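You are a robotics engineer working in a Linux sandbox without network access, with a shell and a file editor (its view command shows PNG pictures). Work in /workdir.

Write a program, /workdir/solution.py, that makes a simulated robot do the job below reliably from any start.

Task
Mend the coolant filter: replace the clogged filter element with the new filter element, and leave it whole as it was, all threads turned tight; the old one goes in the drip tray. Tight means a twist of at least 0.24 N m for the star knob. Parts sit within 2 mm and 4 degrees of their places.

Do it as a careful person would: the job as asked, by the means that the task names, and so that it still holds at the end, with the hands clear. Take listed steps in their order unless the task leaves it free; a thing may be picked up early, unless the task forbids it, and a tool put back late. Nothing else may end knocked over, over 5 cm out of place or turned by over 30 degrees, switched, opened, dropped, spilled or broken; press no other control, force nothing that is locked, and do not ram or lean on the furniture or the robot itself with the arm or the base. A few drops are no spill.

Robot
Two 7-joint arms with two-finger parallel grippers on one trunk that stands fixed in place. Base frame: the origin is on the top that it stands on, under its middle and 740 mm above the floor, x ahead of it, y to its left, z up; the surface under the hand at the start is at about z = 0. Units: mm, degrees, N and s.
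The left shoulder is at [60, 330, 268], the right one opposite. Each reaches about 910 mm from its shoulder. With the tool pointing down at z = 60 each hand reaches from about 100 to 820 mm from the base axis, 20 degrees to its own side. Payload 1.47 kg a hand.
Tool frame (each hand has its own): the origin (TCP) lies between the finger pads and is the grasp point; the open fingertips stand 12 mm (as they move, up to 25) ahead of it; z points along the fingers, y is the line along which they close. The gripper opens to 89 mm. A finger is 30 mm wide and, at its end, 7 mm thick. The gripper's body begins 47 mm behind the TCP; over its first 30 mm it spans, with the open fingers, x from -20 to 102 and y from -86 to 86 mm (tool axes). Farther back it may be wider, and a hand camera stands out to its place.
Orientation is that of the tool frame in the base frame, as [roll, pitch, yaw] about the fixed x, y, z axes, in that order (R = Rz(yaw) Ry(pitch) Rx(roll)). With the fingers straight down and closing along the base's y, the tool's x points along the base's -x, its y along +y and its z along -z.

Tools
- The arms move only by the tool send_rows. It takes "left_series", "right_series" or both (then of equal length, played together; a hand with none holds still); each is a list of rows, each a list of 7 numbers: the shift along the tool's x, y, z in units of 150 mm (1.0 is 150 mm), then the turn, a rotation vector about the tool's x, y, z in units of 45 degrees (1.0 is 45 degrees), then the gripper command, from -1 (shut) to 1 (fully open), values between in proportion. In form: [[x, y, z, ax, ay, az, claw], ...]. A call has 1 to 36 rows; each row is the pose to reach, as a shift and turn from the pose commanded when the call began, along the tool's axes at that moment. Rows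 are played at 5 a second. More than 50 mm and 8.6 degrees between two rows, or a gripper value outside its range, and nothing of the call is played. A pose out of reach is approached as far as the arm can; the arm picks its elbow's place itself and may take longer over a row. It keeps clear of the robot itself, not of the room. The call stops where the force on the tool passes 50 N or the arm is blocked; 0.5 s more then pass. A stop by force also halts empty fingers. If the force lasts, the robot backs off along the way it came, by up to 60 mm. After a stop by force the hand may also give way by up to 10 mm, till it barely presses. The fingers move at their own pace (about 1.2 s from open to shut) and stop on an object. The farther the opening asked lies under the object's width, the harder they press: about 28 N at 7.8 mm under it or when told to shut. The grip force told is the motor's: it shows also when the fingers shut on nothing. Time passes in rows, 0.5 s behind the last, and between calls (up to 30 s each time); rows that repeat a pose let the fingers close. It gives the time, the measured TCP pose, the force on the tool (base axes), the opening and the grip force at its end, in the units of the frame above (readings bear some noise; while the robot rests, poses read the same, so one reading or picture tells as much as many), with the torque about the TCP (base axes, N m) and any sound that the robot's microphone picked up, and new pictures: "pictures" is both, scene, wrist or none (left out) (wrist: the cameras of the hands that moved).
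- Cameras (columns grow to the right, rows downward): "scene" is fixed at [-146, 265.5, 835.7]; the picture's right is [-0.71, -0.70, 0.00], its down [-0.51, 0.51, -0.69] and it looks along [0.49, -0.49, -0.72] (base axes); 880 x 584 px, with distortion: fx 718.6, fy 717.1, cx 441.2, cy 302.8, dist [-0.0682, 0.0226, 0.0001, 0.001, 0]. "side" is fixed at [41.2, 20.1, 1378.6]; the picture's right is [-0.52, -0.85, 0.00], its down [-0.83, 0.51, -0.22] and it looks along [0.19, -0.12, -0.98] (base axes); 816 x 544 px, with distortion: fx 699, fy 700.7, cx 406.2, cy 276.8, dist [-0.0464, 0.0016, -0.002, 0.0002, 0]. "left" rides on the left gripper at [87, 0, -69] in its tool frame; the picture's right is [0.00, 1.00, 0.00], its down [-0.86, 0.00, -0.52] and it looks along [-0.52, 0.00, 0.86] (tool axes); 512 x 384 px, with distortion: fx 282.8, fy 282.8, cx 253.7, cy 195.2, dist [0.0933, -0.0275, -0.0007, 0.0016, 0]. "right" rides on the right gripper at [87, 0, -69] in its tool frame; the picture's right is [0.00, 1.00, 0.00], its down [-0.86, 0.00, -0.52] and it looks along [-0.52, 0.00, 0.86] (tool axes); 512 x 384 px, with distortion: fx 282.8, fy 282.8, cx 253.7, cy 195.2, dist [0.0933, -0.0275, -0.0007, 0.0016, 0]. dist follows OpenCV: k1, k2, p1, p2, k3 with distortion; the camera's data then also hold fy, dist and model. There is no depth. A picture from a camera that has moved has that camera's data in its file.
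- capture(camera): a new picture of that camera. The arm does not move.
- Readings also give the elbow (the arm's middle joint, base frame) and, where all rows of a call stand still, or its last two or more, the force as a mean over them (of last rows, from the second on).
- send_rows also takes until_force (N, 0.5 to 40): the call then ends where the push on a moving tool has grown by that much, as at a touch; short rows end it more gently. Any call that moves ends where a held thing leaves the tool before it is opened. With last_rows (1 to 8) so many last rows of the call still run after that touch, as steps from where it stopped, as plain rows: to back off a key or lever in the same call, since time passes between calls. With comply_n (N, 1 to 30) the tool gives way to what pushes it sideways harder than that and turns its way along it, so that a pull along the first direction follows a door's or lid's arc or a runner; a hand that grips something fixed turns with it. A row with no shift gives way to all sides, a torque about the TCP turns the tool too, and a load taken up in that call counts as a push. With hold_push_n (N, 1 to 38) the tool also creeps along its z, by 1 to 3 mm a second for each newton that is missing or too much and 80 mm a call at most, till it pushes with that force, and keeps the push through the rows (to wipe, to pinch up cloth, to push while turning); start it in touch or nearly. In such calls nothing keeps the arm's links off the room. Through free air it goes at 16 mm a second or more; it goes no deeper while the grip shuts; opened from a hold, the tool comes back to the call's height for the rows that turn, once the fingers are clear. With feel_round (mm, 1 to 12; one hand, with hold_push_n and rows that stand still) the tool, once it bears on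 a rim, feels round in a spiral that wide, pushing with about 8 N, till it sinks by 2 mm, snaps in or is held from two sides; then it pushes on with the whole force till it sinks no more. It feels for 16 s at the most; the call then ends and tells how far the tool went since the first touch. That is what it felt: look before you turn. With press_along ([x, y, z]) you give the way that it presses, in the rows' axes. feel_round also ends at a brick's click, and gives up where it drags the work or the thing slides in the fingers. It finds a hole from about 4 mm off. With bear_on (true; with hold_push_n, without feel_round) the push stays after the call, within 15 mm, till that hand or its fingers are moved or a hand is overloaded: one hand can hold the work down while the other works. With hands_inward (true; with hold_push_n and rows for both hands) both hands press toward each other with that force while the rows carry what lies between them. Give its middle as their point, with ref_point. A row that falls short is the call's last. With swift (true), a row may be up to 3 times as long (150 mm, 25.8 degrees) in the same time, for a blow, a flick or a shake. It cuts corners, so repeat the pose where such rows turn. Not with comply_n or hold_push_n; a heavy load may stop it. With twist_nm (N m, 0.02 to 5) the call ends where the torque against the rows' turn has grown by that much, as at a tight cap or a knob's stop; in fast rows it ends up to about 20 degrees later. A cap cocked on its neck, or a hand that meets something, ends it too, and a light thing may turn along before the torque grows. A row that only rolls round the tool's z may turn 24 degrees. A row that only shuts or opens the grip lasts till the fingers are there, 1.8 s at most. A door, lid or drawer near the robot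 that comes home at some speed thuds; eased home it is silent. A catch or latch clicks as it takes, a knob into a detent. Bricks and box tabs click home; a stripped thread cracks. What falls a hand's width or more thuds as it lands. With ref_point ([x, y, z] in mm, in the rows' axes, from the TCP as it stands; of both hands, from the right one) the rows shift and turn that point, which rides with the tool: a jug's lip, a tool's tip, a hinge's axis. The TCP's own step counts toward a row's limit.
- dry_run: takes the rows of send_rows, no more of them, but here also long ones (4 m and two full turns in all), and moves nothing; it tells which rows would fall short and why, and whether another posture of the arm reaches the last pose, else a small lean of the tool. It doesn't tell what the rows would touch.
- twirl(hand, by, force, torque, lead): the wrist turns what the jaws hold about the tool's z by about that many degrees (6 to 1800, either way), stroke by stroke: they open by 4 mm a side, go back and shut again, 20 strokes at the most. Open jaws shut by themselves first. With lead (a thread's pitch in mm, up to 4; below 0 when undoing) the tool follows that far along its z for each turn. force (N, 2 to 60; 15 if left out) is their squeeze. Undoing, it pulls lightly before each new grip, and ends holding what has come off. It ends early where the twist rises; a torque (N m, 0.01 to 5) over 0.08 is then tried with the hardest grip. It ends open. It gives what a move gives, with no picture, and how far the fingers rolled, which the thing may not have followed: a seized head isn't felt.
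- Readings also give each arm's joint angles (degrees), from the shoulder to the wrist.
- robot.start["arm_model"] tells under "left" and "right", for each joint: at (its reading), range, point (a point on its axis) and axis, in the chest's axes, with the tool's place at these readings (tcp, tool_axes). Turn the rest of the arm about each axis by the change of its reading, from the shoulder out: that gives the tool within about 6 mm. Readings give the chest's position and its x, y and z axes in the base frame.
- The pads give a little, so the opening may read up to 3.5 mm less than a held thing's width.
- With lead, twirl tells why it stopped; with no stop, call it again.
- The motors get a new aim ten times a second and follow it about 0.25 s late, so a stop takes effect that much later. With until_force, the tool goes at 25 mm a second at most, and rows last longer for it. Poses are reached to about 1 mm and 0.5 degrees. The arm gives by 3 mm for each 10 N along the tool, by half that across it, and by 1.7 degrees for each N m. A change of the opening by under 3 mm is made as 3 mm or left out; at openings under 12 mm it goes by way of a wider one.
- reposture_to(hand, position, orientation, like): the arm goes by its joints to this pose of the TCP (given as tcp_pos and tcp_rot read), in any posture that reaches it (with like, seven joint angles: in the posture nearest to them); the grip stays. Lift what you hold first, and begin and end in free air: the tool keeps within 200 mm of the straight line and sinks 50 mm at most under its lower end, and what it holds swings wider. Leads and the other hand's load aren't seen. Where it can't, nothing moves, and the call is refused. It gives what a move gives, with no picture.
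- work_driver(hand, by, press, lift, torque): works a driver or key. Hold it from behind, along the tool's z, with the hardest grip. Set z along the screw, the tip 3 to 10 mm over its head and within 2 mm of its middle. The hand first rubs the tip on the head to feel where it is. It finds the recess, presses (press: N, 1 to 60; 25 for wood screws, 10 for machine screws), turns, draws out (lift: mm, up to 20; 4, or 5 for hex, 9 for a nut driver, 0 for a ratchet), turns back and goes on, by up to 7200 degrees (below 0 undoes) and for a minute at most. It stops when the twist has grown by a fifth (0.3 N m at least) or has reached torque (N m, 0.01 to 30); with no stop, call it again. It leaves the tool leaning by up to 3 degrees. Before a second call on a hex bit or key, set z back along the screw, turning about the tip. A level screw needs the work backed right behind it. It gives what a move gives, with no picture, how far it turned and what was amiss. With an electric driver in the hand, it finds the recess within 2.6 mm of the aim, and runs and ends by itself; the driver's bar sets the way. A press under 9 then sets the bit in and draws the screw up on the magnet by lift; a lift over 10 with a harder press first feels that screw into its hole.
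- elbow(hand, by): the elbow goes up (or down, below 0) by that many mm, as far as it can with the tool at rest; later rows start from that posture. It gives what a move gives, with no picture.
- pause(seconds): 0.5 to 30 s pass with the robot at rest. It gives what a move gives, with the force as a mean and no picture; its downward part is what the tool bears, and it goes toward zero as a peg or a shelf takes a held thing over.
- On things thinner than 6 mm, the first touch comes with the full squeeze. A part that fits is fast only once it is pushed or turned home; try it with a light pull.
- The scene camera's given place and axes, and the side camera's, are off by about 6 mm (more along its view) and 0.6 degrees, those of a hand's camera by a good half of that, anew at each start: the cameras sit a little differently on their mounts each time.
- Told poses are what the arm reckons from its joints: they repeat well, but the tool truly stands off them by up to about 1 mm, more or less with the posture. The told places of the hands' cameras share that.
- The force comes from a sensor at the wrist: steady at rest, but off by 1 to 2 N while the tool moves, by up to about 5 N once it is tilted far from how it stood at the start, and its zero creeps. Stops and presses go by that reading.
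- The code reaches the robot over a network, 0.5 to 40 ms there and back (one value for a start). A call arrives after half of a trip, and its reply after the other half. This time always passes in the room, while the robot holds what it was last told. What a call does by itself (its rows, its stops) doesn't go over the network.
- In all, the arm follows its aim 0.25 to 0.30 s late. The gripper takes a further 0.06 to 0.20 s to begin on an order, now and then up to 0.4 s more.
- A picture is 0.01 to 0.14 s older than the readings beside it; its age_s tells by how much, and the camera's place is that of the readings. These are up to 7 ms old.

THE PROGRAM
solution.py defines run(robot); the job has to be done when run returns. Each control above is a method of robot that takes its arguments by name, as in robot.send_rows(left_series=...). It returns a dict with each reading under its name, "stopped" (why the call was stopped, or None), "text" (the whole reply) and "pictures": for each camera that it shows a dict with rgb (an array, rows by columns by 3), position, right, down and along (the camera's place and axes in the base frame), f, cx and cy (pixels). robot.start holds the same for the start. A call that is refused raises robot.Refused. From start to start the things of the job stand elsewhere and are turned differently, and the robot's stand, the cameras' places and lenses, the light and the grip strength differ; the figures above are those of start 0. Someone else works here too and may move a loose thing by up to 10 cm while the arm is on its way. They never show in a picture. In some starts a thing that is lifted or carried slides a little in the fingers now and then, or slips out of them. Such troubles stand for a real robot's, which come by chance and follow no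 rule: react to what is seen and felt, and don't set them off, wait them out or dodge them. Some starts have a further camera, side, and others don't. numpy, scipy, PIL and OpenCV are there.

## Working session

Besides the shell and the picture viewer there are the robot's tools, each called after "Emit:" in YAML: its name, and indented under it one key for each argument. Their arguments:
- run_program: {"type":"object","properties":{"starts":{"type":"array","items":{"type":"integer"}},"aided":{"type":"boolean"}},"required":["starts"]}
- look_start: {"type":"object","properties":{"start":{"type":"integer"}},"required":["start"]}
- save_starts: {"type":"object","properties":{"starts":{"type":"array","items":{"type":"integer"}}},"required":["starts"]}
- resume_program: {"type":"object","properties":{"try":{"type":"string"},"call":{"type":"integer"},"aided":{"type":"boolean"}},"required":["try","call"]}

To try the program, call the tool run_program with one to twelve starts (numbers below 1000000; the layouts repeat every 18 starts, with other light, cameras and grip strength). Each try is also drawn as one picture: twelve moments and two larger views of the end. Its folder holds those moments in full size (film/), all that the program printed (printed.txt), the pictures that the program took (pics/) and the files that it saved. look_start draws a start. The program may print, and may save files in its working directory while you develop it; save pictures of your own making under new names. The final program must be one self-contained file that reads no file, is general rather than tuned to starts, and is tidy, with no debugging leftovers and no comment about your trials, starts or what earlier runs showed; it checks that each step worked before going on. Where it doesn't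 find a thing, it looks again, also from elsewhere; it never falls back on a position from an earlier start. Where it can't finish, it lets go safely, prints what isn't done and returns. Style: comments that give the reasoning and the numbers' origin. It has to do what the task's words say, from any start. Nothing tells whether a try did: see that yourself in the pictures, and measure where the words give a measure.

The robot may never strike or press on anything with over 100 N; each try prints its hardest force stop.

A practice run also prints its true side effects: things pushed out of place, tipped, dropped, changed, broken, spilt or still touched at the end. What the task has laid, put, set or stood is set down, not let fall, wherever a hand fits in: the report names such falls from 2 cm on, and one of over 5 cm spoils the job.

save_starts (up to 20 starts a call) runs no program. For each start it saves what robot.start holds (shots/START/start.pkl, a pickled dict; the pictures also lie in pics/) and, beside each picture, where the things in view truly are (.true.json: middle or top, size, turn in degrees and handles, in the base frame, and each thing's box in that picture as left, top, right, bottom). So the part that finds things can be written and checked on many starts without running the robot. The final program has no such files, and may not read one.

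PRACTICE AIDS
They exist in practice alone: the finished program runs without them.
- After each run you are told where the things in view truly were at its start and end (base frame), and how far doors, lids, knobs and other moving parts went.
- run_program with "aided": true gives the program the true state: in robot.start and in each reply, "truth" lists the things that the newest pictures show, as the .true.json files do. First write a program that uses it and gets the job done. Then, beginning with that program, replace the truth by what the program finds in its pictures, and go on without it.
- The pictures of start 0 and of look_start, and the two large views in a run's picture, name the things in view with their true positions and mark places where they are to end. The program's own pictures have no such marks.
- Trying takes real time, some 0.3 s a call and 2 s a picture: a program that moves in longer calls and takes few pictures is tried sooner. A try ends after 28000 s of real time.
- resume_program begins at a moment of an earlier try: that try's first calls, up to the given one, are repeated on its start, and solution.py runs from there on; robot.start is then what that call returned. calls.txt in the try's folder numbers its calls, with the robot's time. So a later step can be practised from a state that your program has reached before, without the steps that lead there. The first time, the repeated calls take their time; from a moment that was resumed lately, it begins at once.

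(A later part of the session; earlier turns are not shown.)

```bash
cd /workdir && cat src/40_arm.py
```

```text
# ---------------------------------------------------------------------- moving

CARRY = 35  # how high over the bench a load travels: just over the tray's rim and the small parts


def downward(yaw, lean=0.0):
    """The tool pointing down with its camera toward yaw; lean tips the wrist that way too."""
    return spin(yaw) @ turn([0, lean, 0]) @ turn([180, 0, 0])


def fingertip(opening):
    """How far the fingertips stand ahead of the TCP: they swing on arcs, from 25 mm shut to 12 mm open."""
    return 25.2 - 13.2 * ((opening - 16) / 73) ** 2


def past_corner(a, b):
    """Distance from a corner, given the distances from its two faces (below 0 inside)."""
    return np.where((a > 0) & (b > 0), np.hypot(a, b), np.maximum(a, b))


def finger_corners(opening):
    return box(15, opening / 2 + 7, 0, fingertip(opening))


def askew(axis):
    """Is an axis, in the tool's frame, so far (33 degrees) out of the fingers' plane that no lean stands it up?"""
    return abs(axis[1]) > 0.55


def upright_lean(part, axis):
    """The tool's lean that stands a held part upright, given the part's axis in the tool's frame."""
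    if askew(axis):
        return 0.0
    lean = bearing(-axis[[2, 0]])
    return wrap(lean + 20, 180) - 20 if part.reversible else lean


class Arm:
    """One arm: its kinematics, its newest readings and the commands that move it."""

    FINGERS = 22

    def __init__(self, robot, hand, readings):
        self.robot, self.hand, self.readings = robot, hand, readings
        model = robot.start["arm_model"][hand]
        chest = Place(np.array(readings["chest position"]), np.array(readings["chest axes"]).T)
        self.zero, self.limits = np.array(model["at"]), np.array(model["range"])
        self.points, self.axes = chest.outward(np.array(model["point"])), np.array(model["axis"]) @ chest.rot.T
        self.axes /= np.linalg.norm(self.axes, axis=1, keepdims=True)
        self.first = chest * Place(np.array(model["tcp"]), np.array(model["tool_axes"]).T)
        self.base, self.sign = self.points[0, :2], np.sign(self.axes[0, 2])
        self.asked = self.opening
        self.load = None    # the held part, and its place in the tool's frame
        self.gripped = 0.0  # the opening at which it is held
        self.mishaps = []   # postures in which it was stopped, or which the robot refused

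    def reading(self, name):
        return np.array(self.readings[f"{self.hand}_{name}"], float)

    @property
    def tool(self):
        return Place(self.reading("tcp_pos"), Rotation.from_euler("xyz", self.reading("tcp_rot"), True).as_matrix())

    @property
    def joints(self):
        return self.reading("joint angles")

    @property
    def opening(self):
        return float(self.reading("opening"))

    def forward(self, q):
        """For rows of joint angles: the TCPs, the tools' axes, and a point and the axis of each joint."""
        rot, pos, points, axes = np.tile(np.eye(3), (len(q), 1, 1)), 0, [], []
        for i, (point, axis) in enumerate(zip(self.points, self.axes)):
            points.append(rot @ point + pos)
            axes.append(rot @ axis)
            rot = rot @ Rotation.from_rotvec(np.outer(q[:, i] - self.zero[i], axis), True).as_matrix()
            pos = points[-1] - rot @ point
        return rot @ self.first.pos + pos, rot @ self.first.rot, np.stack(points, 1), np.stack(axes, 1)

    def solve(self, tools, seeds):
        """Joint angles for tool places, by damped least squares, and which of them are reached.

        The third joint stays as in the seeds: it picks the elbow's side.
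        """
        want, want_rot = np.array([t.pos for t in tools]), np.array([t.rot for t in tools])
        q, free = np.array(seeds, float), [0, 1, 3, 4, 5, 6]
        for _ in range(20):
            pos, rot, points, axes = self.forward(q)
            miss = np.c_[want - pos, 200 * Rotation.from_matrix(want_rot @ rot.transpose(0, 2, 1)).as_rotvec()]
            slope = np.concatenate([np.cross(axes, pos[:, None] - points), 200 * axes], 2)[:, free]
            step = np.linalg.solve(slope @ slope.transpose(0, 2, 1) + 20 * np.eye(6), slope @ miss[..., None])
            q[:, free] += np.clip(np.degrees(step[..., 0]), -15, 15)
        inside = (q > self.limits[:, 0] + 2) & (q < self.limits[:, 1] - 2)
        return q, inside.all(1) & (np.abs(miss).max(1) < 1)

    def seed(self, tool, swivel):
        """A posture near that for a tool place: elbow up, and swivel degrees to the side."""
        azimuth = bearing(tool.xy - self.base)
        return [self.sign * azimuth - swivel, 0, swivel, 120, 0, 60, wrap(self.sign * (azimuth - tool.yaw))]

    def body(self, q):
        """Balls that cover arm, hand and load in rows of postures: their centres and radii.

        The first two are the shoulder; those from FINGERS on are fingers and load.
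        """
        pos, rot, points, axes = self.forward(q)
        shoulder, elbow, wrist, flange = (points[:, i] for i in (0, 3, 4, 6))
        # The two arms are mirror images; elbow and forearm bulge toward the arm's own side.
        ahead, elbow_side, wrist_side = self.sign * axes[:, 4], -self.sign * axes[:, 3], -self.sign * axes[:, 5]
        links = [(shoulder + side * 65 * axes[:, 1], 60) for side in (-1, 1)]
        links += [((shoulder + points[:, 2]) / 2, 65), (points[:, 2], 60)]
        links += [(elbow - 35 * elbow_side, 60), (elbow + 65 * elbow_side, 58), (wrist - 325 * ahead + 55 * elbow_side, 52)]
        links += [(wrist - back * ahead + out * wrist_side, radius) for back, out, radius in (
            (290, 0, 58), (230, 0, 56), (175, 0, 56), (115, 35, 42), (60, 68, 36), (0, 60, 46), (0, 0, 52))]
        links += [(flange - back * rot[..., 2], 50) for back in (0, 50, 100)]
        hand = [((0, -35, -85), 38), ((0, 35, -85), 38), ((0, 0, -135), 55), ((50, 0, -95), 20), ((87, 0, -69), 22)]
        half, tip = self.opening / 2, fingertip(self.opening)
        for side in (-1, 1):
            hand += [((x, side * (half + 3.5), tip - 5), 5) for x in (-10, 0, 10)]
            hand += [((0, side * (half + out), tip - back), 16) for out, back in ((2, 28), (12, 50), (26, 72))]
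        if self.load:
            part, place = self.load
            low = min(part.radius, part.height / 2)
            hand += [(place.outward(np.array([0, 0, z])), part.radius) for z in (low, part.height - low)]
        centres = [c for c, _ in links] + [rot @ np.array(c, float) + pos for c, _ in hand]
        return np.stack(centres, 1), np.array([r for _, r in links + hand], float)

    def call(self, control, **arguments):
        """Use a control of the robot and give the reason for a stop, if any; raises Lost if the load has gone."""
        self.readings.update(getattr(self.robot, control)(**arguments))
        stopped = self.readings["stopped"]
        if self.load and (abs(self.opening - self.gripped) > 2 or "left the tool" in str(stopped)):
            # Once they have had time to shut, empty fingers close far more than a shift in the grip would let them.
            self.readings.update(self.robot.pause(seconds=2))
            if self.opening < 0.62 * self.gripped:
                part, self.load = self.load[0], None
                raise Lost(f"the {part.name} slipped out")
            self.gripped = self.opening
        if "blocked" in str(stopped) or (stopped and control == "reposture_to"):
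            raise self.mishap()
        return stopped

    def mishap(self):
        """Note the posture in which the arm has been stopped, and give the trouble to raise."""
        self.mishaps.append(self.joints)
        return Trouble(f"the {self.hand} arm was stopped on its way")

    def send(self, steps, **options):
        """Play rows of shift (mm) and turn (degrees) in the tool's axes."""
        claw = float(np.clip(self.asked / 44.5 - 1, -1, 1))
        rows = [[*(np.array(step, float) / ([150] * 3 + [45] * 3)).tolist(), claw] for step in steps]
        return self.call("send_rows", **{self.hand + "_series": rows}, **options)

    def move(self, goal, pace=30.0, **options):
        """Take the tool straight to a place, by pace mm and 6 degrees a row at most."""
        while True:
            way = self.tool.inverse() * goal
            whole = np.r_[way.pos, Rotation.from_matrix(way.rot).as_rotvec(degrees=True)]
            count = int(max(np.linalg.norm(whole[:3]) / pace, np.linalg.norm(whole[3:]) / 6)) + 1
            stopped = self.send([whole * k / count for k in range(1, min(count, 36) + 1)], **options)
            if stopped or count <= 36:
                return stopped

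    def set_fingers(self, opening):
        self.asked = opening
        self.send([np.zeros(6)])

    def assume(self, q):
        """Go to a posture by the joints.

        That is brisk, and a part that slips out at speed tips over and rolls away.
        So a load goes ahead at 60 mm a second, and only the elbow is left to follow.
        """
        (pos,), (rot,), _, _ = self.forward(q[None])
        if self.load and self.move(Place(pos, rot), pace=12):
            raise self.mishap()
        try:
            self.call("reposture_to", hand=self.hand, position=pos.tolist(), like=q.tolist(),
                      orientation=Rotation.from_matrix(rot).as_euler("xyz", True).tolist())
        except self.robot.Refused:
            self.mishaps.append(q)
            raise NoRoom(f"the {self.hand} arm would meet the robot") from None


class Room:
    """What is known to stand about, and ways that keep clear of it."""

    def __init__(self, arms):
        self.arms = arms
        self.leaflet = self.filter = self.tray = None
        self.places = {}    # where each part is, unless it is held or lost
        self.random = np.random.default_rng(0)
        # No wall can stand where the arms start, where their shoulders swing, or in the aisle behind them.
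        self.known = [ring(140, 0)[::3] + at(arm.base - [back, 0], 0) for arm in arms for back in (0, 200)]
        for arm in arms:
            centres, radii = arm.body(arm.joints[None])
            self.known += [ring(r - 25, 0)[::6] + c for c, r in zip(centres[0], radii) if r > 25]

    def square_off(self):
        """The walls run square to the base plate, so the corners between the known things are free of them too."""
        known = self.filter.inward(np.concatenate(self.known))
        self.known.append(self.filter.outward(np.array(list(product(*zip(known.min(0), known.max(0)))))))

    def wall_gap(self, points):
        """How far points lie inside the outline of all that is known: walls may stand anywhere beyond."""
        sides = ConvexHull(np.concatenate(self.known)[:, :2]).equations
        return -(points[..., :2] @ sides[:, :2].T + sides[:, 2]).max(-1)

    def floor(self, point):
        return BASE_PLATE[-1, 2] if within(self.filter, BASE_PLATE, point) else TRAY_FLOOR * within(self.tray, TRAY, point)

    def on_rod(self, part):
        place = self.places.get(part)
        return bool(place) and np.linalg.norm(place.xy - self.filter.xy) < 8 and place.pos[2] > 20

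    def blocks(self):
        """What stands on the bench, as upright blocks: place, half lengths, rounding and height."""
        blocks = [(standing(arm.base), (0, 0), *size) for arm in self.arms for size in ((66, 20), (52, 200))]
        if self.filter:
            blocks += [(self.filter, *block) for block in FIXTURE]
        if self.tray:
            for half, side in product(np.diag(TRAY[-1, :2]), (-1, 1)):
                blocks.append((self.tray * standing(side * half), TRAY[-1, :2] - half, 3, TRAY[-1, 2]))
        for part, place in self.places.items():
            middle, points = place.outward(part.middle), place.outward(part.solid)
            blocks.append((standing(middle), (0, 0), np.hypot(*(points - middle).T[:2]).max(), points[:, 2].max()))
        return blocks

    def gap(self, points, arm, aim=None):
        """Distance of points from the things, the trunk and the other arm; but not from what stands at aim."""
        gaps = [leaflet_gap(self.leaflet, points)] if self.leaflet else []
        for place, half, rounding, height in self.blocks():
            if aim is None or np.linalg.norm(place.xy - aim) > 8:
                x, y = np.moveaxis(np.abs(place.inward(points)[..., :2]) - half, -1, 0)
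                gaps.append(past_corner(past_corner(x, y) - rounding, points[..., 2] - height))
        other = next(a for a in self.arms if a is not arm)
        centres, radii = other.body(other.joints[None])
        balls = cdist(points.reshape(-1, 3), np.r_[TRUNK[:, :3], centres[0]]) - np.r_[TRUNK[:, 3], radii]
        return np.min(gaps + [balls.min(1).reshape(points.shape[:-1])], axis=0)

    def judge(self, arm, q, aim=None):
        """For rows of postures: the least gap, and a score in mm that grows with gaps up to 35 mm.

        Passing the known outline isn't forbidden, for mostly no wall is there, but it costs dearly.
        At an aim, fingers and load are meant to come close to the bench.
        """
        centres, radii = arm.body(q)
        gaps = self.gap(centres, arm, aim)
        last = None if aim is None else Arm.FINGERS
        gaps[:, :last] = np.minimum(gaps[:, :last], centres[:, :last, 2])
        gaps = np.minimum(gaps - radii, 35)[:, 2:]
        least, beyond = gaps.min(1), np.minimum(self.wall_gap(centres) - radii, 10).min(1)
        score = least + 0.2 * gaps.mean(1) + 2 * beyond + 5 * np.minimum(least - 8, 0)
        for mishap in arm.mishaps:
            score -= 10 * np.maximum(20 - np.abs(q - mishap)[:, :6].max(1), 0)
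        return least, score

    def choose(self, arm, tools, costs=0.0, rise=0.0, aim=None):
        """The best of several tool places, each to be entered from rise mm above: it and the posture up there."""
        swivels, index = np.array(list(product((0, -25, 25, -50, 50, -75, 75), range(len(tools))))).T
        q = np.array([arm.seed(tools[i], swivel) for swivel, i in zip(swivels, index)])
        score = np.full(len(q), np.inf)
        for height in np.linspace(0, rise, 3 if rise else 1):
            q, reached = arm.solve([tools[i].raised(height) for i in index], q)
            gap, here = self.judge(arm, q, aim)
            q, index, score = (values[reached & (gap > 0)] for values in (q, index, np.minimum(score, here)))
            if len(q) == 0:
                raise NoRoom("the hand has no room")
        # A small swivel and a last joint near its middle leave room for whatever comes next.
        score -= (np.zeros(len(tools)) + costs)[index] + 0.08 * np.abs(q[:, 2]) + 0.05 * np.abs(q[:, 6])
        best = (score - 0.08 * np.abs(q - arm.joints)[:, :6].max(1)).argmax()
        return tools[index[best]], q[best]

    def route(self, arm, goal):
        """The corners of a way to a posture that touches nothing known.

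        If the direct way is tighter than its ends, two corners on it are pushed
        about at random, hand and elbow, by less and less, and the best are kept.
        """
        def rate(ways):
            q = np.linspace(ways[:, :-1], ways[:, 1:], 9, axis=2)[:, :, 1:]
            gap, score = (values.reshape(len(ways), -1) for values in self.judge(arm, q.reshape(-1, 7)))
            length = np.abs(np.diff(ways, axis=1))[..., :6].max(2).sum(1)
            # A load had better go round a thing than over it.
            height = arm.forward(ways.reshape(-1, 7))[0][:, 2].reshape(len(ways), -1).sum(1) if arm.load else 0
            return gap.min(1), score.min(1), score.min(1) + score.mean(1) - 0.2 * length - 0.1 * height

        best = direct = np.linspace(arm.joints, goal, 4)
        end_gaps, end_scores = self.judge(arm, direct[::3])
        (gap,), (worst,), (merit,) = rate(direct[None])
        if worst > end_scores.min() - 5:
            return direct[::3]
        pos, rot, _, _ = arm.forward(direct[1:3])
        push = np.zeros((2, 4))
        for spread in (60, 140, 100, 60, 30) + (140, 100, 60, 30) * (arm.load is None):
            noise = self.random.normal(size=(40, 1, 4)) + 0.6 * self.random.normal(size=(40, 2, 4))
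            pushes = push + spread * noise * [0.8, 0.8, 0.8, 0.3]
            seeds = direct[1:3] + pushes[..., 3:] * [-1, 0, 1, 0, 0, 0, 0]
            tools = [Place(pos[k] + pair[k, :3], rot[k]) for pair in pushes for k in (0, 1)]
            corners, reached = arm.solve(tools, seeds.reshape(-1, 7))
            ways = np.tile(direct, (40, 1, 1))
            ways[:, 1:3] = corners.reshape(-1, 2, 7)
            gaps, _, merits = rate(ways)
            merits[~reached.reshape(-1, 2).all(1)] = -np.inf
            if merits.max() > merit:
                i = merits.argmax()
                best, push, gap, merit = ways[i], pushes[i], gaps[i], merits[i]
        if gap < min(end_gaps[0], 3) - 1:
            raise NoRoom(f"the {arm.hand} arm finds no free way")
        return best

    def sink(self, arm, before, q, after):
        """Lower a posture on a way till the load is at carrying height, or passes something by 16 mm."""
        (pos,), (rot,), _, _ = arm.forward(q[None])
        tool, (part, held) = Place(pos, rot), arm.load
        spare = max((tool * held).outward(part.solid)[:, 2].min() - CARRY, 0)
        lower, reached = arm.solve([tool.raised(-drop) for drop in np.linspace(0, spare, 10)], [q] * 10)
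        ways = np.concatenate([np.linspace(end, lower, 10, axis=1) for end in (before, after)], 1)
        gap, score = (values.reshape(10, -1) for values in self.judge(arm, ways.reshape(-1, 7)))
        free = reached & ((gap >= np.minimum(gap[0], 16) - 0.5) & (score > score[0] - 40)).all(1)
        return lower[free][-1] if free.any() else q

    def travel(self, arm, goal):
        """Bring the arm to a posture.  A load goes in short steps, and low: if it slips, it hasn't far to fall."""
        corners = self.route(arm, goal)
        way, stride = [arm.joints], [12] * 6 + [90] if arm.load else [70] * 6 + [360]
        for start, end in zip(corners, corners[1:]):
            steps = int(np.abs((end - start) / stride).max()) + 1
            way += list(np.linspace(start, end, steps + 1)[1:])
        for i in range(1, len(way) - 1) if arm.load else ():
            way[i] = self.sink(arm, *way[i - 1:i + 2])
        for q in way[1:]:
            arm.assume(q)
```

```bash
cd /workdir && sed -n 1,380p src/50_job.py
```

```text
# --------------------------------------------------------------------- the job

class Job:
    def __init__(self, robot):
        self.robot = robot
        readings = dict(robot.start)
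        self.arm, self.idle = Arm(robot, "right", readings), Arm(robot, "left", readings)
        self.room = Room([self.arm, self.idle])
        self.places = self.room.places
        self.mount = np.zeros(6)
        self.cruise = None      # the height from which the hand has gone straight down, if it has
        self.located = None     # the part that has been sought out since the last pick
        self.grips = []         # places of the tool with its fingers shut on the screwed-on knob

    # ---- flying

    def fly(self, tools, costs=0.0, rise=0.0, aim=None):
        """Travel to rise mm over the best of these tool places, and give that place."""
        tool, q = self.room.choose(self.arm, tools, costs, rise, aim)
        self.cruise = None
        self.room.travel(self.arm, q)
        self.cruise = self.arm.tool.pos[2]
        return tool

    def ascend(self, most=np.inf):
        """Go straight up to where the hand came from."""
        tool = self.arm.tool
        if self.cruise and self.cruise > tool.pos[2] + 1:
            if self.arm.move(tool.raised(min(self.cruise - tool.pos[2], most)), pace=12):
                raise Trouble("the hand was held back on its way up")

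    def clear_idle_arm(self):
        """Put the left arm where the right one won't meet it over the filter."""
        idle, room = self.idle, self.room
        # While the filter is still to be found, it is the bench between the arms that has to be clear.
        goal = room.filter.xy if room.filter else (self.arm.base + idle.base) / 2 + [170, 50]
        tools = [Place(at(idle.base + reach * unit(azimuth), z), downward(azimuth + yaw))
                 for azimuth, reach, z, yaw in product(range(-90, 136, 15), (260, 340, 420), (400, 540), (0, 120))]
        q, reached = idle.solve(tools, [idle.seed(tool, 0) for tool in tools])
        centres, radii = idle.body(q)
        needed = np.array([at(goal + (self.arm.base - goal) * back, z) for back in (0, 0.2) for z in range(200, 601, 100)])
        clear = (np.linalg.norm(centres[:, :, None] - needed, axis=-1).min(2) - radii).min(1)
        gap, score = room.judge(idle, q)
        # The right wrist needs 120 mm round its axis; only beyond that do the walls decide.
        score += 15 * np.minimum(clear, 120) + np.minimum(clear, 200)
        for i in np.argsort(np.where(reached & (gap > 0), -score, np.inf))[:4]:
            with suppress(NoRoom):
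                return room.travel(idle, q[i])

    # ---- looking

    def masked(self, picture, arm):
        """A hand camera's view, without the fingers and what they hold."""
        view, half, tip = View(picture, self.mount), arm.opening / 2, fingertip(arm.opening)
        for side in (-1, 1):
            finger = [[x, side * (half + out), tip - back] for x in (-16, 16)
                      for out, back in ((-0.5, -1), (9, -1), (-0.5, 60), (40, 60))]
            view.hide(arm.tool.outward(np.array(finger)))
        if arm.load:
            part, held = arm.load
            view.hide((arm.tool * held).outward(drum(part.radius + 3, -10, part.height)))
        return view

    def look(self):
        self.arm.send([np.zeros(6)], pictures="wrist")
        return self.masked(self.arm.readings["pictures"]["right"], self.arm)

    def look_from(self, tools, costs=0.0):
        """Yield the view from the best of these tool places, if the arm gets there well clear of any wall."""
        try:
            _, q = self.room.choose(self.arm, tools, costs)
            centres, radii = self.arm.body(q[None])
            if (self.room.wall_gap(centres) - radii).min() < -50:
                return
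            self.cruise = None
            self.room.travel(self.arm, q)
        except NoRoom:
            return
        yield self.look()

    def circle(self, xy, height, sides, aside=0.0):
        """Yield views of a point from several sides, with the TCP this high and this far toward that side."""
        azimuth = bearing(xy - self.arm.base)
        shifts = np.array(list(product((-60, 0, 40, 80), (0, 50), (-20, 0, 20))))
        for side in sides:
            tools = [Place(at(xy - back * unit(azimuth) + aside * unit(azimuth + side + yaw), height + up),
                           downward(azimuth + side + yaw)) for back, up, yaw in shifts]
            yield from self.look_from(tools, np.abs(shifts) @ [0.2, 0.2, 0.1])

    def lookouts(self):
        """Take the hand camera round the bench, high over everything, and yield its views."""
        between = (self.arm.base + self.idle.base) / 2
        for shift, yaw in product(([280, -120], [280, 80], [330, -300]), (180, 90, 270, 0)):
            yield from self.look_from([Place(at(between + shift, 370), downward(yaw + d)) for d in (-20, 0, 20)])

    def on_bench(self, view, point):
        """Could a loose thing be at this point, or is it a drawing on the leaflet or a piece of the filter?"""
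        sight = np.linspace(view.camera.pos, point, 60)
        if self.room.leaflet and leaflet_gap(self.room.leaflet, sight).min() < 0:
            return False
        return not within(self.room.filter, BASE_PLATE, point)

    def note_filter(self, place):
        self.room.filter = place
        for part in (OLD, PLATE, HOUSING, COLLAR, KNOB):
            self.places[part] = standing(place.xy, part.seat)

    def note_tray(self, views):
        """Look for the tray in these views; True if it is there."""
        match, place = find_tray(views, self.on_bench)
        if match > 0.5:
            self.room.tray = place
            self.room.known.append(place.outward(TRAY))
        return match > 0.5

    def measure(self, view, part, guess, spread):
        """An upright part's place from its outline, sought within about spread mm of a guess; None if it isn't there."""
        def place(x):
            return standing(x[:2], guess.pos[2], x[2])

        start = np.r_[guess.xy, guess.yaw]
        if part is KNOB and spread > 5:
            start[2] = max(range(0, 60, 5), key=lambda yaw: view.match(place([*guess.xy, yaw]).outward(part.mark), part.colour))
        x, share = fit(lambda x: [(view, part.mark, place(x), part.colour)], start,
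                       np.array([spread, spread, 15 if part is KNOB else 0.01]), (10, 5, 2))
        return place(x) if share > 0.4 else None

    def spot(self, view, part):
        """Update a loose, upright part's place if the view shows it there or up to 14 cm off."""
        def allowed(view, point):
            others = [place.xy for other, place in self.places.items() if other is not part]
            return (np.linalg.norm(point[:2] - self.places[part].xy) < 140 and self.on_bench(view, point)
                    and not within(self.room.tray, TRAY, point) and cdist([point[:2]], others).min() > 25)

        # A dark part may merge with its shadow into a patch of another shape, so its known place is tried too.
        patches = [xy for match, xy in sightings([view], part.mark, part.colour, 0, allowed)[:3] if match > 0.45]
        for xy in patches + [self.places[part].xy]:
            place = self.measure(view, part, standing(xy), 10)
            if place and view.match(place.outward(part.mark), part.colour)[0] > 0.55:
                self.places[part] = place
                return

    def handy(self, part):
        """Does a part stand upright on the open bench?"""
        return self.places[part].upright and self.places[part].pos[2] == 0

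    def refresh(self, view):
        """Someone may have moved the loose parts: update their places; True if one is over 15 mm from its old one."""
        before = dict(self.places)
        for part in filter(self.handy, before):
            self.spot(view, part)
        return any(np.linalg.norm(self.places[part].xy - place.xy) > 15 for part, place in before.items())

    def survey(self):
        """Find the leaflet, the filter, the new element and the tray to within some 25 mm."""
        room, arms = self.room, {"left": self.idle, "right": self.arm}
        views = [self.masked(picture, arms[name]) if name in arms else View(picture)
                 for name, picture in self.robot.start["pictures"].items()]
        lookouts = self.lookouts()
        while True:
            room.leaflet = room.leaflet or find_leaflet(views)
            if room.leaflet:
                room.known.append(room.leaflet.outward(LEAFLET))
            housings = sightings(views, HOUSING.mark, "blue", HOUSING.seat, self.on_bench)
            if not room.filter and housings and housings[0][0] > 0.35:
                self.note_filter(standing(housings[0][1]))
            elements = sightings(views, NEW.mark, "green", 0, self.on_bench)
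            if elements and elements[0][0] > 0.5:
                self.places[NEW] = standing(elements[0][1])
            found = {"leaflet": room.leaflet, "filter": room.filter, "tray": self.note_tray(views), NEW.name: NEW in self.places}
            if len(views) == len(self.robot.start["pictures"]):
                self.clear_idle_arm()
            if all(found.values()):
                return
            views.append(next(lookouts, None))
            if views[-1] is None:
                raise Trouble("not found: " + ", ".join(name for name in found if not found[name]))

    def calibrate(self):
        """Find the filter's axis and the hand camera's true place on its mount.

        Seen from several sides the filter stays put while the mount's error
        turns with the hand, so one fit tells the two apart.
        """
        room = self.room
        views = list(self.circle(room.filter.xy, 330, (-100, 0, 100)))
        near = sightings(views, HOUSING.mark, "blue", HOUSING.seat, lambda _, p: np.linalg.norm(p[:2] - room.filter.xy) < 90)
        if near and near[0][0] > 0.25:
            self.note_filter(standing(near[0][1]))
        views += self.circle(room.filter.xy, 215, (130, 45, -45, -130))
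        if len(views) < 3:
            raise Trouble("the filter could not be viewed from enough sides")

        def scene(x, pieces):
            for view in views:
                view.remount(x[3:])
            return [(view, shape, standing(x[:2], z, x[2]), colour) for view in views for shape, z, colour in pieces]

        # The mount is off by about 3 mm and 0.35 degrees.
        spread = np.array([20, 20, 10, 3, 3, 3, 0.35, 0.35, 0.35])
        pieces = [(HOUSING.mark, HOUSING.seat, "blue")]
        x, _ = fit(lambda x: scene(x, pieces), np.r_[room.filter.xy, np.zeros(7)], spread, (24, 12, 6))
        x[2] = max(range(0, 180, 5), key=lambda yaw: sum(
            view.match(standing(x[:2], 0, yaw).outward(BASE_PLATE), "slate")[0] for view in views))
        pieces.append((BASE_PLATE, 0, "slate"))
        x, share = fit(lambda x: scene(x, pieces), np.r_[x[:3], np.zeros(6)], spread, first=x)
        if share < 0.4:
            raise Trouble("the filter's outline is not clear")
        self.mount = x[3:]
        self.note_filter(standing(x[:2], 0, x[2]))
        room.square_off()
        self.places[KNOB] = self.measure(views[-1], KNOB, self.places[KNOB], 6) or self.places[KNOB]
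        for view in views:
            self.refresh(view)

    def bare(self, view, part):
        """Hide in a view all that is known and might pass for a lost part, or stand in front of it."""
        room = self.room
        for other, place in self.places.items():
            view.hide(place.outward(drum(other.radius + 2, -1, other.height + 1)))
        for (x, y), rounding, top in FIXTURE[1:]:
            view.hide(room.filter.outward(np.r_[drum(rounding, 6, top) + [x, y, 0], drum(rounding, 6, top) - [x, y, 0]]))
        view.hide(room.leaflet.outward(LEAFLET))
        for *centre, radius in TRUNK:
            view.hide(drum(radius - 8, -30, 30) + centre)
        if part is PLATE:
            view.hide(room.tray.outward(TRAY * 1.1))
        if part in (KNOB, OLD):
            view.discount(room.filter.outward(BASE_PLATE))
        if part is NEW:
            view.bridge(NEW.colour)     # only its end caps are green
        return view

    def rod_views(self):
        return list(self.circle(self.room.filter.xy, 215, (-45, 45, 130)))

    def seen_on_rod(self, views, part):
        """Note a part's place if it is on the rod.  A stuck part stands 15 mm or more over its seat."""
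        z = height_on_rod(views, part, self.room.filter.xy)
        if z is not None:
            self.places[part] = standing(self.room.filter.xy, part.seat if z < part.seat + 8 and part is not KNOB else z)
        return z is not None

    def poses(self, part, near):
        """Look closely at each patch that may be a lost part, first round a point, then anywhere; yields (match, place)."""
        room, tried = self.room, []

        def allowed(_, point):
            # The bench ends some 80 mm behind the robot's middle.
            return room.wall_gap(point) > -150 and point[0] > -80

        for search in (self.circle(near, 300, (0, 120, -120)), self.lookouts()):
            wide = [self.bare(view, part) for view in search]
            for match, xy in sightings(wide, part.solid, part.colour, 0, allowed)[:8]:
                if match > 0.2 and all(np.linalg.norm(xy - other) > 25 for other in tried):
                    tried.append(xy)
                    close = [self.bare(view, part) for view in self.circle(xy, 140, (-130, -45, 45, 130), 50)]
                    yield find_pose(close if len(close) > 2 else close + wide, part, xy, room.floor)

    def locate(self, part):
        """Seek a lost part, on the rod or on the bench."""
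        arm, room = self.arm, self.room
        near = arm.tool.xy
        # Up there the hand is clear of the part, however it lies.
        arm.move(arm.tool.raised(max(150 - arm.tool.pos[2], 0)))
        if np.linalg.norm(near - room.filter.xy) < 40 and self.seen_on_rod(self.rod_views(), part):
            return
        # In the open a part matches by 0.75 or more, a shadow by 0.55 at most; a doubtful one is tried for want of a better.
        best, found = 0.5, None
        for match, place in self.poses(part, near):
            if match > best and (match > 0.62 or room.wall_gap(place.pos) > 0):
                best, found = match, place
            if best > 0.62:
                break
        if not found:
            raise Trouble(f"the {part.name} is nowhere to be seen")
        middle = found.outward(part.middle)
        self.places[part] = standing(middle) if found.tilt < 10 and not room.floor(middle) else found
        self.located = part
        room.known.append(found.outward(part.solid))
        self.refresh(self.look())   # in falling it may have knocked others aside

    # ---- taking

    def grasps(self, part, place):
        """Tool places from which the fingers, as they are open now, close level on a part; and their costs."""
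        axis, solid = place.rot[:, 2], place.outward(part.solid)
        if abs(axis[2]) > 0.98:
            yaws = [(place.yaw + yaw, 0) for yaw in range(0, 360, 60 if part is KNOB and place.upright else 20)]
        else:
            yaws = [(bearing(axis) + skew, 2 * abs(wrap(skew, 180))) for skew in range(0, 360, 15)]
        yaws = [(yaw, cost) for yaw, cost in yaws if np.ptp(solid[:, :2] @ unit(yaw + 90)) < self.arm.opening - 4]
        # Nothing else may stand where the fingertips pass as they close.
        sweep = np.array(list(product((-13, 0, 13), np.linspace(-0.5, 0.5, 9) * self.arm.opening, [fingertip(part.width)])))
        # The pads' middle, 12 mm ahead of the TCP, takes a fallen part by its widest piece.
        pads = place.outward(np.array([0, 0, part.grip - 12]) if place.tilt < 40 else part.pieces[0].mean(0))
        leans = [0] if part is KNOB and self.room.on_rod(part) else range(-40, 41, 10)
        tools, costs = [], []
        for lean, (yaw, cost) in product(leans, yaws):
            rot = downward(yaw, lean)
            tool = Place(pads - 12 * rot[:, 2], rot)
            tips = tool.outward(finger_corners(part.width))[:, 2].min()
            tool = tool.raised(max(solid[:, 2].min() + 1.8 - tips, 0))
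            if self.room.gap(tool.outward(sweep), self.arm, place.outward(part.middle)[:2]).min() < 0:
                continue
            tools.append(tool)
            # The less the tool has to lean to stand the part up, the better; most of all toward its camera.
            later = upright_lean(part, axis @ rot)
            cost += abs(lean) + 2 * abs(later) + 3 * max(later - 25, 0) + 5 * max(-later - 80 - part.rights / 2, 0)
            # A grip askew only serves to get a part out of a tight place.
            costs.append(cost + 600 * askew(axis @ rot))
        if not tools:
            raise NoRoom("the hand has no room")
        return tools, np.array(costs)

    def openings(self, part):
        """Some 10 mm of room on either side of the grip or of a fallen part; then less; then room for any grip."""
        upright = part in self.places and self.places[part].upright
        usual = max(part.width + 20, 2 * part.radius + (6 if upright else 20))
        return usual, usual - 10, min(np.hypot(2 * part.radius, part.height) + 12, 89)

    def hover(self, part):
        """Bring the open hand over a part; gives the tool's place for gripping it, in the part's frame."""
        place = self.places[part]
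        rise = max(ROD_TOP + 25 - place.pos[2], 35) if self.room.on_rod(part) else 90
        for opening in self.openings(part):
            self.arm.set_fingers(opening)
            with suppress(NoRoom):
                return place.inverse() * self.fly(*self.grasps(part, place), rise, place.outward(part.middle)[:2])
        if not self.room.on_rod(part):
            with suppress(NoRoom):
                self.drag(part)
        raise Lost(f"the hand can't get at the {part.name}")

    def drag(self, part):
        """Draw a part out of a corner, with the fingertips pressed lightly on its top."""
        arm, room, place = self.arm, self.room, self.places[part]
        middle = place.outward(part.middle)
        arm.set_fingers(0)
        tools, costs = [], []
        for along, lean, yaw in product((-0.3, 0, 0.3), range(-40, 41, 20), range(0, 360, 30)):
            top = at(middle + along * part.height * place.rot[:, 2], place.outward(part.solid)[:, 2].max())
            tools.append(Place(top, downward(yaw, lean)) * standing((0, 0), -fingertip(arm.opening)))
            costs.append(abs(lean) / 2 + 30 * abs(along))
        tool = self.fly(tools, np.array(costs), 20, middle[:2])
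        # The way to take is that which leaves the part most room, and the arm some.
        shifts = np.array([[at(far * unit(way), 0) for far in (20, 40, 60)] for way in range(0, 360, 15)])
        q, reached = arm.solve([Place(tool.pos + s, tool.rot) for s in shifts.reshape(-1, 3)], [arm.joints] * 72)
        free = (reached & (room.judge(arm, q, middle[:2])[0] > 0)).reshape(-1, 3).all(1)
        if not free.any():
            raise NoRoom("the hand has no room")
        points = at(middle, 0) + shifts
        gaps = np.minimum(room.gap(points, arm, middle[:2]), room.wall_gap(points) + 30).sum(1)
        self.lower(tool)
        # 1.5 mm deeper, the arm's give makes that some 5 N.
        arm.move(arm.tool.raised(-1.5))
        arm.move(Place(arm.tool.pos + shifts[np.where(free, gaps, -np.inf).argmax(), -1], tool.rot), pace=4, until_force=15)
        self.ascend()

    def reach_for(self, part):
        """Bring the open fingers round a part; gives the last view of it."""
        arm, place, grasp = self.arm, self.places[part], self.hover(part)
        if self.handy(part):
            if self.refresh(self.look()) or (part is KNOB and abs(wrap(self.places[part].yaw - place.yaw, 60)) > 10):
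                raise Trouble("things keep being moved")
            place = Place(self.places[part].pos, place.rot)
        # The last look is taken with the fingertips 8 mm over the part.
        over = place.outward(part.solid)[:, 2].max() + 8 - (place * grasp).outward(finger_corners(arm.opening))[:, 2].min()
        arm.move((place * grasp).raised(over), pace=20)
        view = self.look()
        seen = place.upright and self.measure(view, part, place, 3)
        if seen and np.linalg.norm(seen.xy - place.xy) < 6:
            place = standing(seen.xy, place.pos[2], place.yaw + wrap(seen.yaw - place.yaw, 60))
            arm.move((place * grasp).raised(over - 4))
        elif self.handy(part) and (part is not self.located or view.match(place.outward(part.mark), part.colour)[0] < 0.4):
            raise Lost(f"the {part.name} does not stand as it did")
        if arm.move(place * grasp, pace=4, until_force=6):
            raise Lost(f"the fingers met something on their way to the {part.name}")
        self.places[part] = place
        return view
```

```bash
cd /workdir && sed -n 380,760p src/50_job.py
```

```text
        return view

    def grip(self, part, fallen=False):
        """Shut the fingers, and tell by their opening that the part is between them."""
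        self.arm.set_fingers(0)
        # The pads give by up to 3.5 mm, and the knob's star is 5 mm wider across its points.
        least, most = part.width - 3.5, part.width + (6 if part is KNOB else 3.5)
        if fallen:
            least, most = 0.6 * min(part.width, part.height), np.hypot(2 * part.radius, part.height)
        if not least < self.arm.opening < most:
            raise Lost(f"the fingers did not close on the {part.name}")

    def pick(self, part):
        """Take a part from where it is, on the rod or on the bench, and lift it clear."""
        arm, on_rod = self.arm, self.room.on_rod(part)
        view = self.reach_for(part)
        self.located = None
        if part is KNOB and on_rod:
            self.unscrew(view)
        self.grip(part, self.places[part].tilt > 10)
        held = arm.tool.inverse() * self.places.pop(part)
        held.pos[1] -= held.outward(part.middle)[1]     # in closing, the fingers centre it
        arm.load, arm.gripped = (part, held), arm.opening
        self.ascend(np.inf if on_rod else CARRY)

    # ---- putting

    def bring_over(self, spots, costs, leans, rise, step=20):
        """Carry the load to rise mm over the best of these spots; gives the tool's place for setting it there.

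        leans are counted from the lean that stands it upright, and cost 3 a degree.
        """
        part, held = self.arm.load
        tools, totals = [], []
        for lean, yaw in product(leans, range(0, 360, step)):
            tool = Place(np.zeros(3), downward(yaw, upright_lean(part, held.rot[:, 2]) + lean))
            place = tool * held
            # Under a steep lean a finger may be lower than the load.
            low = min(place.outward(part.solid)[:, 2].min(), tool.outward(finger_corners(self.arm.opening))[:, 2].min() - 1)
            tools += [Place(spot - at(place.outward(part.middle), low), tool.rot) for spot in spots]
            totals += [cost + 3 * abs(lean) for cost in costs]
        return self.fly(tools, np.array(totals), rise, spots[0][:2])

    def lower(self, tool, clear=12):
        """Go down till the load bears, slowly from clear mm over the tool's place on; gives how far over it that is.

        A part may have slid down in the fingers, so the whole way is felt.
        """
        arm = self.arm
        if arm.tool.pos[2] > tool.pos[2] + clear + 3:
            arm.move(tool.raised(clear), pace=5, until_force=6)
        # The light touch may be mere noise or a rub; the firmer one settles that.
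        for force in (3, 6):
            arm.move(tool.raised(-6), pace=1.5, until_force=force)
            over = arm.tool.pos[2] - tool.pos[2]
            if over < 1.5:
                break
        return over

    def let_go(self):
        """Open the hand and go up; gives the place at which the load was left, had it not slid."""
        arm, (part, held) = self.arm, self.arm.load
        place = arm.tool * held
        arm.load = None
        arm.set_fingers(max(arm.opening + 20, 2 * part.radius + 6))
        self.ascend()
        return place

    def free_spots(self, part):
        """Up to 12 patches of bench, 40 mm apart, with room for a part and the hand round it; and their costs."""
        room = self.room
        xy = np.reshape(np.mgrid[100:700:10, -600:600:10], (2, -1)).T
        points = np.c_[xy, np.zeros(len(xy))]
        reach = np.linalg.norm(xy - self.arm.base, axis=1)
        free = np.minimum(room.gap(points, self.arm), room.wall_gap(points) + 10) - part.radius
        for z in range(100, 601, 100):
            free = np.minimum(free, room.gap(points + [0, 0, z], self.arm) - (50 if z == 100 else 70))
        # Near the filter the carries are short; the wrist needs 120 mm from a wall.
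        costs = 0.12 * np.linalg.norm(xy - room.filter.xy, axis=1) + 0.2 * np.maximum(340 - reach, 0)
        costs += 0.6 * np.maximum(120 - room.wall_gap(points), 0)
        costs -= np.minimum(free, 60) + 0.2 * np.minimum(free, 100)
        best = []
        for i in np.argsort(costs):
            if len(best) < 12 and free[i] > 25 and 260 < reach[i] < 620 and not within(room.tray, TRAY, points[i]):
                if all(np.linalg.norm(xy[i] - other) >= 40 for other in xy[best]):
                    best.append(i)
        if not best:
            raise NoRoom(f"no room for the {part.name}")
        return points[best], costs[best]

    def park(self):
        """Set the load on a free patch of the bench: upright, or as much nearer to that as the hand can lean."""
        arm, (part, held) = self.arm, self.arm.load
        upright, now = upright_lean(part, held.rot[:, 2]), bearing(-arm.tool.rot[2, [2, 0]])
        spots, costs = self.free_spots(part)
        for tilt in (*(-np.sign(upright) * np.array([0, part.rights / 2, part.rights, 90])), now - upright):
            # Beyond these leans the wrist or the camera would be in the bench.
            if -80 <= upright + tilt <= 45:
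                with suppress(NoRoom):
                    tool = self.bring_over(spots, costs, [tilt], CARRY + 0.7 * abs(upright + tilt), 30)
                    break
        else:
            raise NoRoom(f"no room for the {part.name}")
        self.refresh(self.look())
        if self.room.gap(at((tool * held).outward(part.middle), 0), arm) < part.radius + 15:
            raise Trouble("the patch is no longer free")
        over = self.lower(tool)
        if not -5 < over < 25:
            raise Trouble(f"the {part.name} did not meet the bench")
        place = self.let_go()
        if over > 2.5 or abs(upright) > 20 or place.tilt > 2:
            raise Lost(f"the {part.name} may not stand as it should")
        self.places[part] = standing(place.xy, 0, place.yaw)

    def discard(self):
        """Stand the load in the middle of the drip tray.  Far off, the arm has to lean it; let go, it rocks upright."""
        room = self.room
        for _ in range(4):
            aim = room.tray.xy
            tool = self.bring_over([at(aim, TRAY_FLOOR)], [0], (0, 10, -10, 20, -20), CARRY + 8)
            if not any(self.note_tray([view]) for view in chain([self.look()], self.lookouts())):
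                raise Trouble("the tray is nowhere to be seen")
            if self.cruise and np.linalg.norm(room.tray.xy - aim) < 12:
                break
        else:
            raise Trouble("the tray keeps moving")
        if self.lower(tool) > 20:
            raise Trouble("the tray's floor was not reached")
        left = standing(self.let_go().xy, TRAY_FLOOR)
        seen = self.measure(self.look(), OLD, left, 10)
        if seen:
            self.places[OLD] = seen
        else:
            self.locate(OLD)
        if not self.discarded():
            raise Trouble("the clogged element does not stay in the tray")

    def discarded(self):
        return OLD in self.places and within(self.room.tray, TRAY, self.places[OLD].outward(OLD.middle), -10)

    def check_on_rod(self, part):
        """Make sure that a part that has been let go is on the rod; mostly the view from above settles that."""
        if not (self.seen_on_rod([self.look()], part) or self.seen_on_rod(self.rod_views(), part)):
            raise Lost(f"the {part.name} is not seen on the rod")

    def thread(self):
        """Put the load over the rod and down to its seat."""
        arm, part = self.arm, self.arm.load[0]
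        clear = ROD_TOP - part.seat
        tool = self.bring_over([at(self.room.filter.xy, part.seat)], [0], [0], clear + 25)
        over, before = self.lower(tool, clear + 10), np.inf
        # It may catch on the rod, the core tube or the spigot, each 15 mm or more over
        # its seat.  If it stays lower than that, it is home and has slid in the fingers.
        for _ in range(5):
            if over < 1.5 or before - 1 < over < 12:
                break
            arm.send([np.zeros(6)] * 2, hold_push_n=6, feel_round=4, press_along=(-arm.tool.rot[2]).tolist())
            tool = Place(at(arm.tool.xy, tool.pos[2]), tool.rot)
            before, over = over, self.lower(tool, clear)
        if over > 12:
            raise Trouble(f"the {part.name} does not go down")
        self.let_go()
        self.check_on_rod(part)
        if self.places[part].pos[2] != part.seat:
            raise Trouble(f"the {part.name} sticks over its seat")

    # ---- the knob

    def roll_room(self, way):
        """How far, up to 120 degrees, the hand can roll one way round (1 is clockwise).  The last joint ends at 170."""
        q = self.arm.joints + np.outer(way * np.arange(-120, 121, 5), np.eye(7)[6])
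        gaps, _ = self.room.judge(self.arm, q, self.room.filter.xy)
        # A stroke is a lobe of the star at least, so in a tight corner the margin has to yield.
        for margin in (15, 8, 4, 0):
            free = (gaps > min(gaps[24] - 1, margin)) & (np.abs(q[:, 6]) < 165)
            ahead, back = (5 * np.argmin(np.r_[side, False]) for side in (free[25:], free[23::-1]))
            if ahead + back >= 70:
                break
        return ahead

    def strokes(self, way, **options):
        """Turn the knob one way round, following its thread, in strokes that keep the hand's camera clear of things.

        After each, with the fingers still shut, yields the degrees turned in all and the reason for a stop, if any.
        """
        arm, first, elbow, rolled = self.arm, self.arm.tool, self.arm.reading("elbow")[2], 0
        for _ in range(60):
            arm.set_fingers(KNOB.width + 18)
            # Going back by whole lobes of the star, the pads meet two lobes each again.
            back = way * 60 * (self.roll_room(-way) // 60)
            goal = Place(first.pos - [0, 0, way * PITCH * rolled / 360], downward(arm.tool.yaw + back))
            arm.move(arm.tool * standing((0, 0), 0, -back))
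            # The elbow sags as the hand rolls to and fro.
            if arm.reading("elbow")[2] < elbow - 10:
                arm.call("elbow", hand="right", by=elbow - arm.reading("elbow")[2])
            # The knob drags the hand off its commanded place; only after a free move do the two agree again.
            arm.move(goal)
            self.grip(KNOB)
            before, angle = arm.tool, way * self.roll_room(way)
            stopped = arm.move(before * standing((0, 0), PITCH * angle / 360, angle), **options)
            rolled += abs(wrap(arm.tool.yaw - before.yaw))
            self.grips += [before, arm.tool]
            yield rolled, stopped
            if rolled > 9 * 360:
                break
        raise Lost("the knob does not come to the end of its thread")

    def on_thread(self):
        """Does the gripped knob withstand a light pull?"""
        return self.arm.move(self.arm.tool.raised(7), pace=1, until_force=4)

    def note_rod(self, view):
        """Correct the filter's place by what the hand has felt, and the camera's by what it made of the knob in a view.

        Shut on the knob, the fingers draw the hand to where the rod's axis is midway between
        them.  The camera may be 3 mm out, and from farther off the knob won't catch its thread.
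        """
        room = self.room
        closing = np.array([tool.rot[:2, 1] for tool in self.grips])
        offsets = (np.array([tool.xy - room.filter.xy for tool in self.grips]) * closing).sum(1)
        room.filter = standing(room.filter.xy + np.linalg.lstsq(closing, offsets, rcond=0.2)[0], 0, room.filter.yaw)
        seen = self.measure(view, KNOB, self.places[KNOB], 3)
        if seen and np.linalg.norm(seen.xy - room.filter.xy) < 5:
            self.mount[:3] += at(room.filter.xy - seen.xy, 0) @ view.camera.rot

    def unscrew(self, view):
        """Turn the knob, as last seen in a view, till it comes off: 7 mm of thread are 5.6 turns."""
        self.grips = []
        for _ in self.strokes(-1):
            if not self.on_thread():
                break
        del self.grips[-2:]     # in the last stroke it was loose
        if len(self.grips) > 8:
            self.note_rod(view)
        tool = self.arm.tool
        self.places[KNOB] = standing(tool.xy, tool.pos[2] - KNOB.grip, tool.yaw)

    def start_thread(self):
        """Set the knob on the rod's end and turn it in by 60 degrees, pressing lightly."""
        arm = self.arm
        if arm.load[1].tilt < 177:
            raise Trouble("the knob is not held along the tool's axis")
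        aim = self.bring_over([at(self.room.filter.xy, ROD_TOP)], [0], [0], 30)
        aim = Place(aim.pos, aim.rot @ spin(min(self.roll_room(1) - 60, 0)))
        # Only across the pads is the knob's place in the hand in doubt.
        for across in (0, 2.5, -2.5):
            tool = aim * standing((across, 0))
            # The second step takes out what the arm has lagged in the first.
            for height, pace in ((12, 5), (5, 1.5)):
                arm.move(tool.raised(height), pace=pace, until_force=6)
            if self.lower(tool) > 2.5:
                raise Trouble("the knob has slid in the fingers and might start askew")
            arm.send([[0, 0, 0, 0, 0, angle] for angle in range(0, 61, 10)], hold_push_n=3)
            if self.on_thread():
                return
        raise Trouble("the knob does not catch the thread")

    def screw_on(self):
        """Start the knob on its thread, run it down and tighten it."""
        arm = self.arm
        self.start_thread()
        arm.load = None
        for rolled, stopped in self.strokes(1, twist_nm=0.2):
            if stopped and self.roll_room(1) >= 40 and self.tighten():
                break
        # Stiff before 4.5 turns, it is cross-threaded or bears on something that isn't home.
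        if rolled < 4.5 * 360:
            raise Lost("the knob did not run down its thread")
        arm.set_fingers(self.openings(KNOB)[0])
        self.ascend()
        self.check_on_rod(KNOB)

    def tighten(self):
        """Go on by up to 36 degrees in steps of some 0.04 N m; True once the twist is well over the 0.24 N m asked.

        Single readings chatter by 0.25 N m, so a mean of twelve decides.  Near 0.5 N m, and with
        a weak grip sooner, the lobes prise the jaws open; once they do, a smaller margin has to serve.
        """
        arm, opening, twists = self.arm, self.arm.opening, []
        for _ in range(12):
            for step in (3, 0, 0, 0, 0, 0):
                arm.send([[0, 0, 0, 0, 0, step]])
                twists.append(arm.reading("torque")[2])
            if np.mean(twists[-12:]) > (0.3 if arm.opening > opening + 1 else 0.42):
                return True
        return False

    # ---- the order of work

    def see_to(self, part, put=None):
        """Take a part and put it in its place; with no put, just get it off the rod.

        Each round starts from what is known, so a mishap only costs a round.  A part
        that has fallen is taken up and set down again, even if it fell into its place.
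        """
        arm, troubles = self.arm, []
        for _ in range(60):
            try:
                if not arm.load and arm.asked == 0:
                    arm.set_fingers(self.openings(part)[0])
                self.ascend()
                if arm.load:
                    self.park()     # which also makes for a fresh grip
                elif part not in self.places:
                    self.locate(part)
                elif not put and not self.room.on_rod(part):
                    return
                else:
                    square = self.handy(part) or self.room.on_rod(part)
                    self.pick(part)
                    if put and square:
                        return put()
            except Trouble as trouble:
                troubles.append(str(trouble))
                lost = isinstance(trouble, Lost)
                if lost:
                    self.places.pop(part, None)
                # Slips come by chance, so they get more tries than a step that fails the same way each time.
                if troubles.count(troubles[-1]) == (10 if lost else 5):
                    break
                print(f"  Trying again, because {trouble}.")
        raise Trouble(troubles[-1])

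    def work(self):
        """Do the job, yielding before each step what it is."""
        yield "finding the things"
        self.survey()
        self.calibrate()
        for part in (KNOB, COLLAR, HOUSING, PLATE):
            yield f"taking the {part.name} off"
            self.see_to(part)
        yield "putting the clogged element in the tray"
        try:
            self.see_to(OLD, self.discard)
        except Trouble:
            if not self.discarded():
                raise
            print("The clogged element fell into the tray and could not be set down there anew.")
        for part in (NEW, PLATE, HOUSING, COLLAR):
            yield f"fitting the {part.name}"
            self.see_to(part, self.thread)
        yield "screwing the star knob tight"
        self.see_to(KNOB, self.screw_on)

    def withdraw(self):
        """Leave the hand empty and well over the work."""
        arm = self.arm
        if arm.load:
            # Straight down onto whatever is there, rather than let it fall.
            arm.move(arm.tool.raised(-arm.tool.pos[2]), pace=3, until_force=5)
            self.let_go()
        if arm.asked == 0:
            arm.set_fingers(89)
        arm.move(arm.tool.raised(max(260 - arm.tool.pos[2], 0)))


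def run(robot):
    job, step = Job(robot), None
    try:
        for step in job.work():
            print(step.capitalize())
    except Exception as trouble:    # whatever it is, the hand has to end empty and clear
        print(f"Not done: {step} and all that follows it, because {trouble}.")
    else:
        print("Done: the new element is in, the knob is tight and the clogged element is in the tray.")
    try:
        job.withdraw()
    except (Trouble, robot.Refused) as trouble:
        print(f"The hand could not withdraw: {trouble}.")
```

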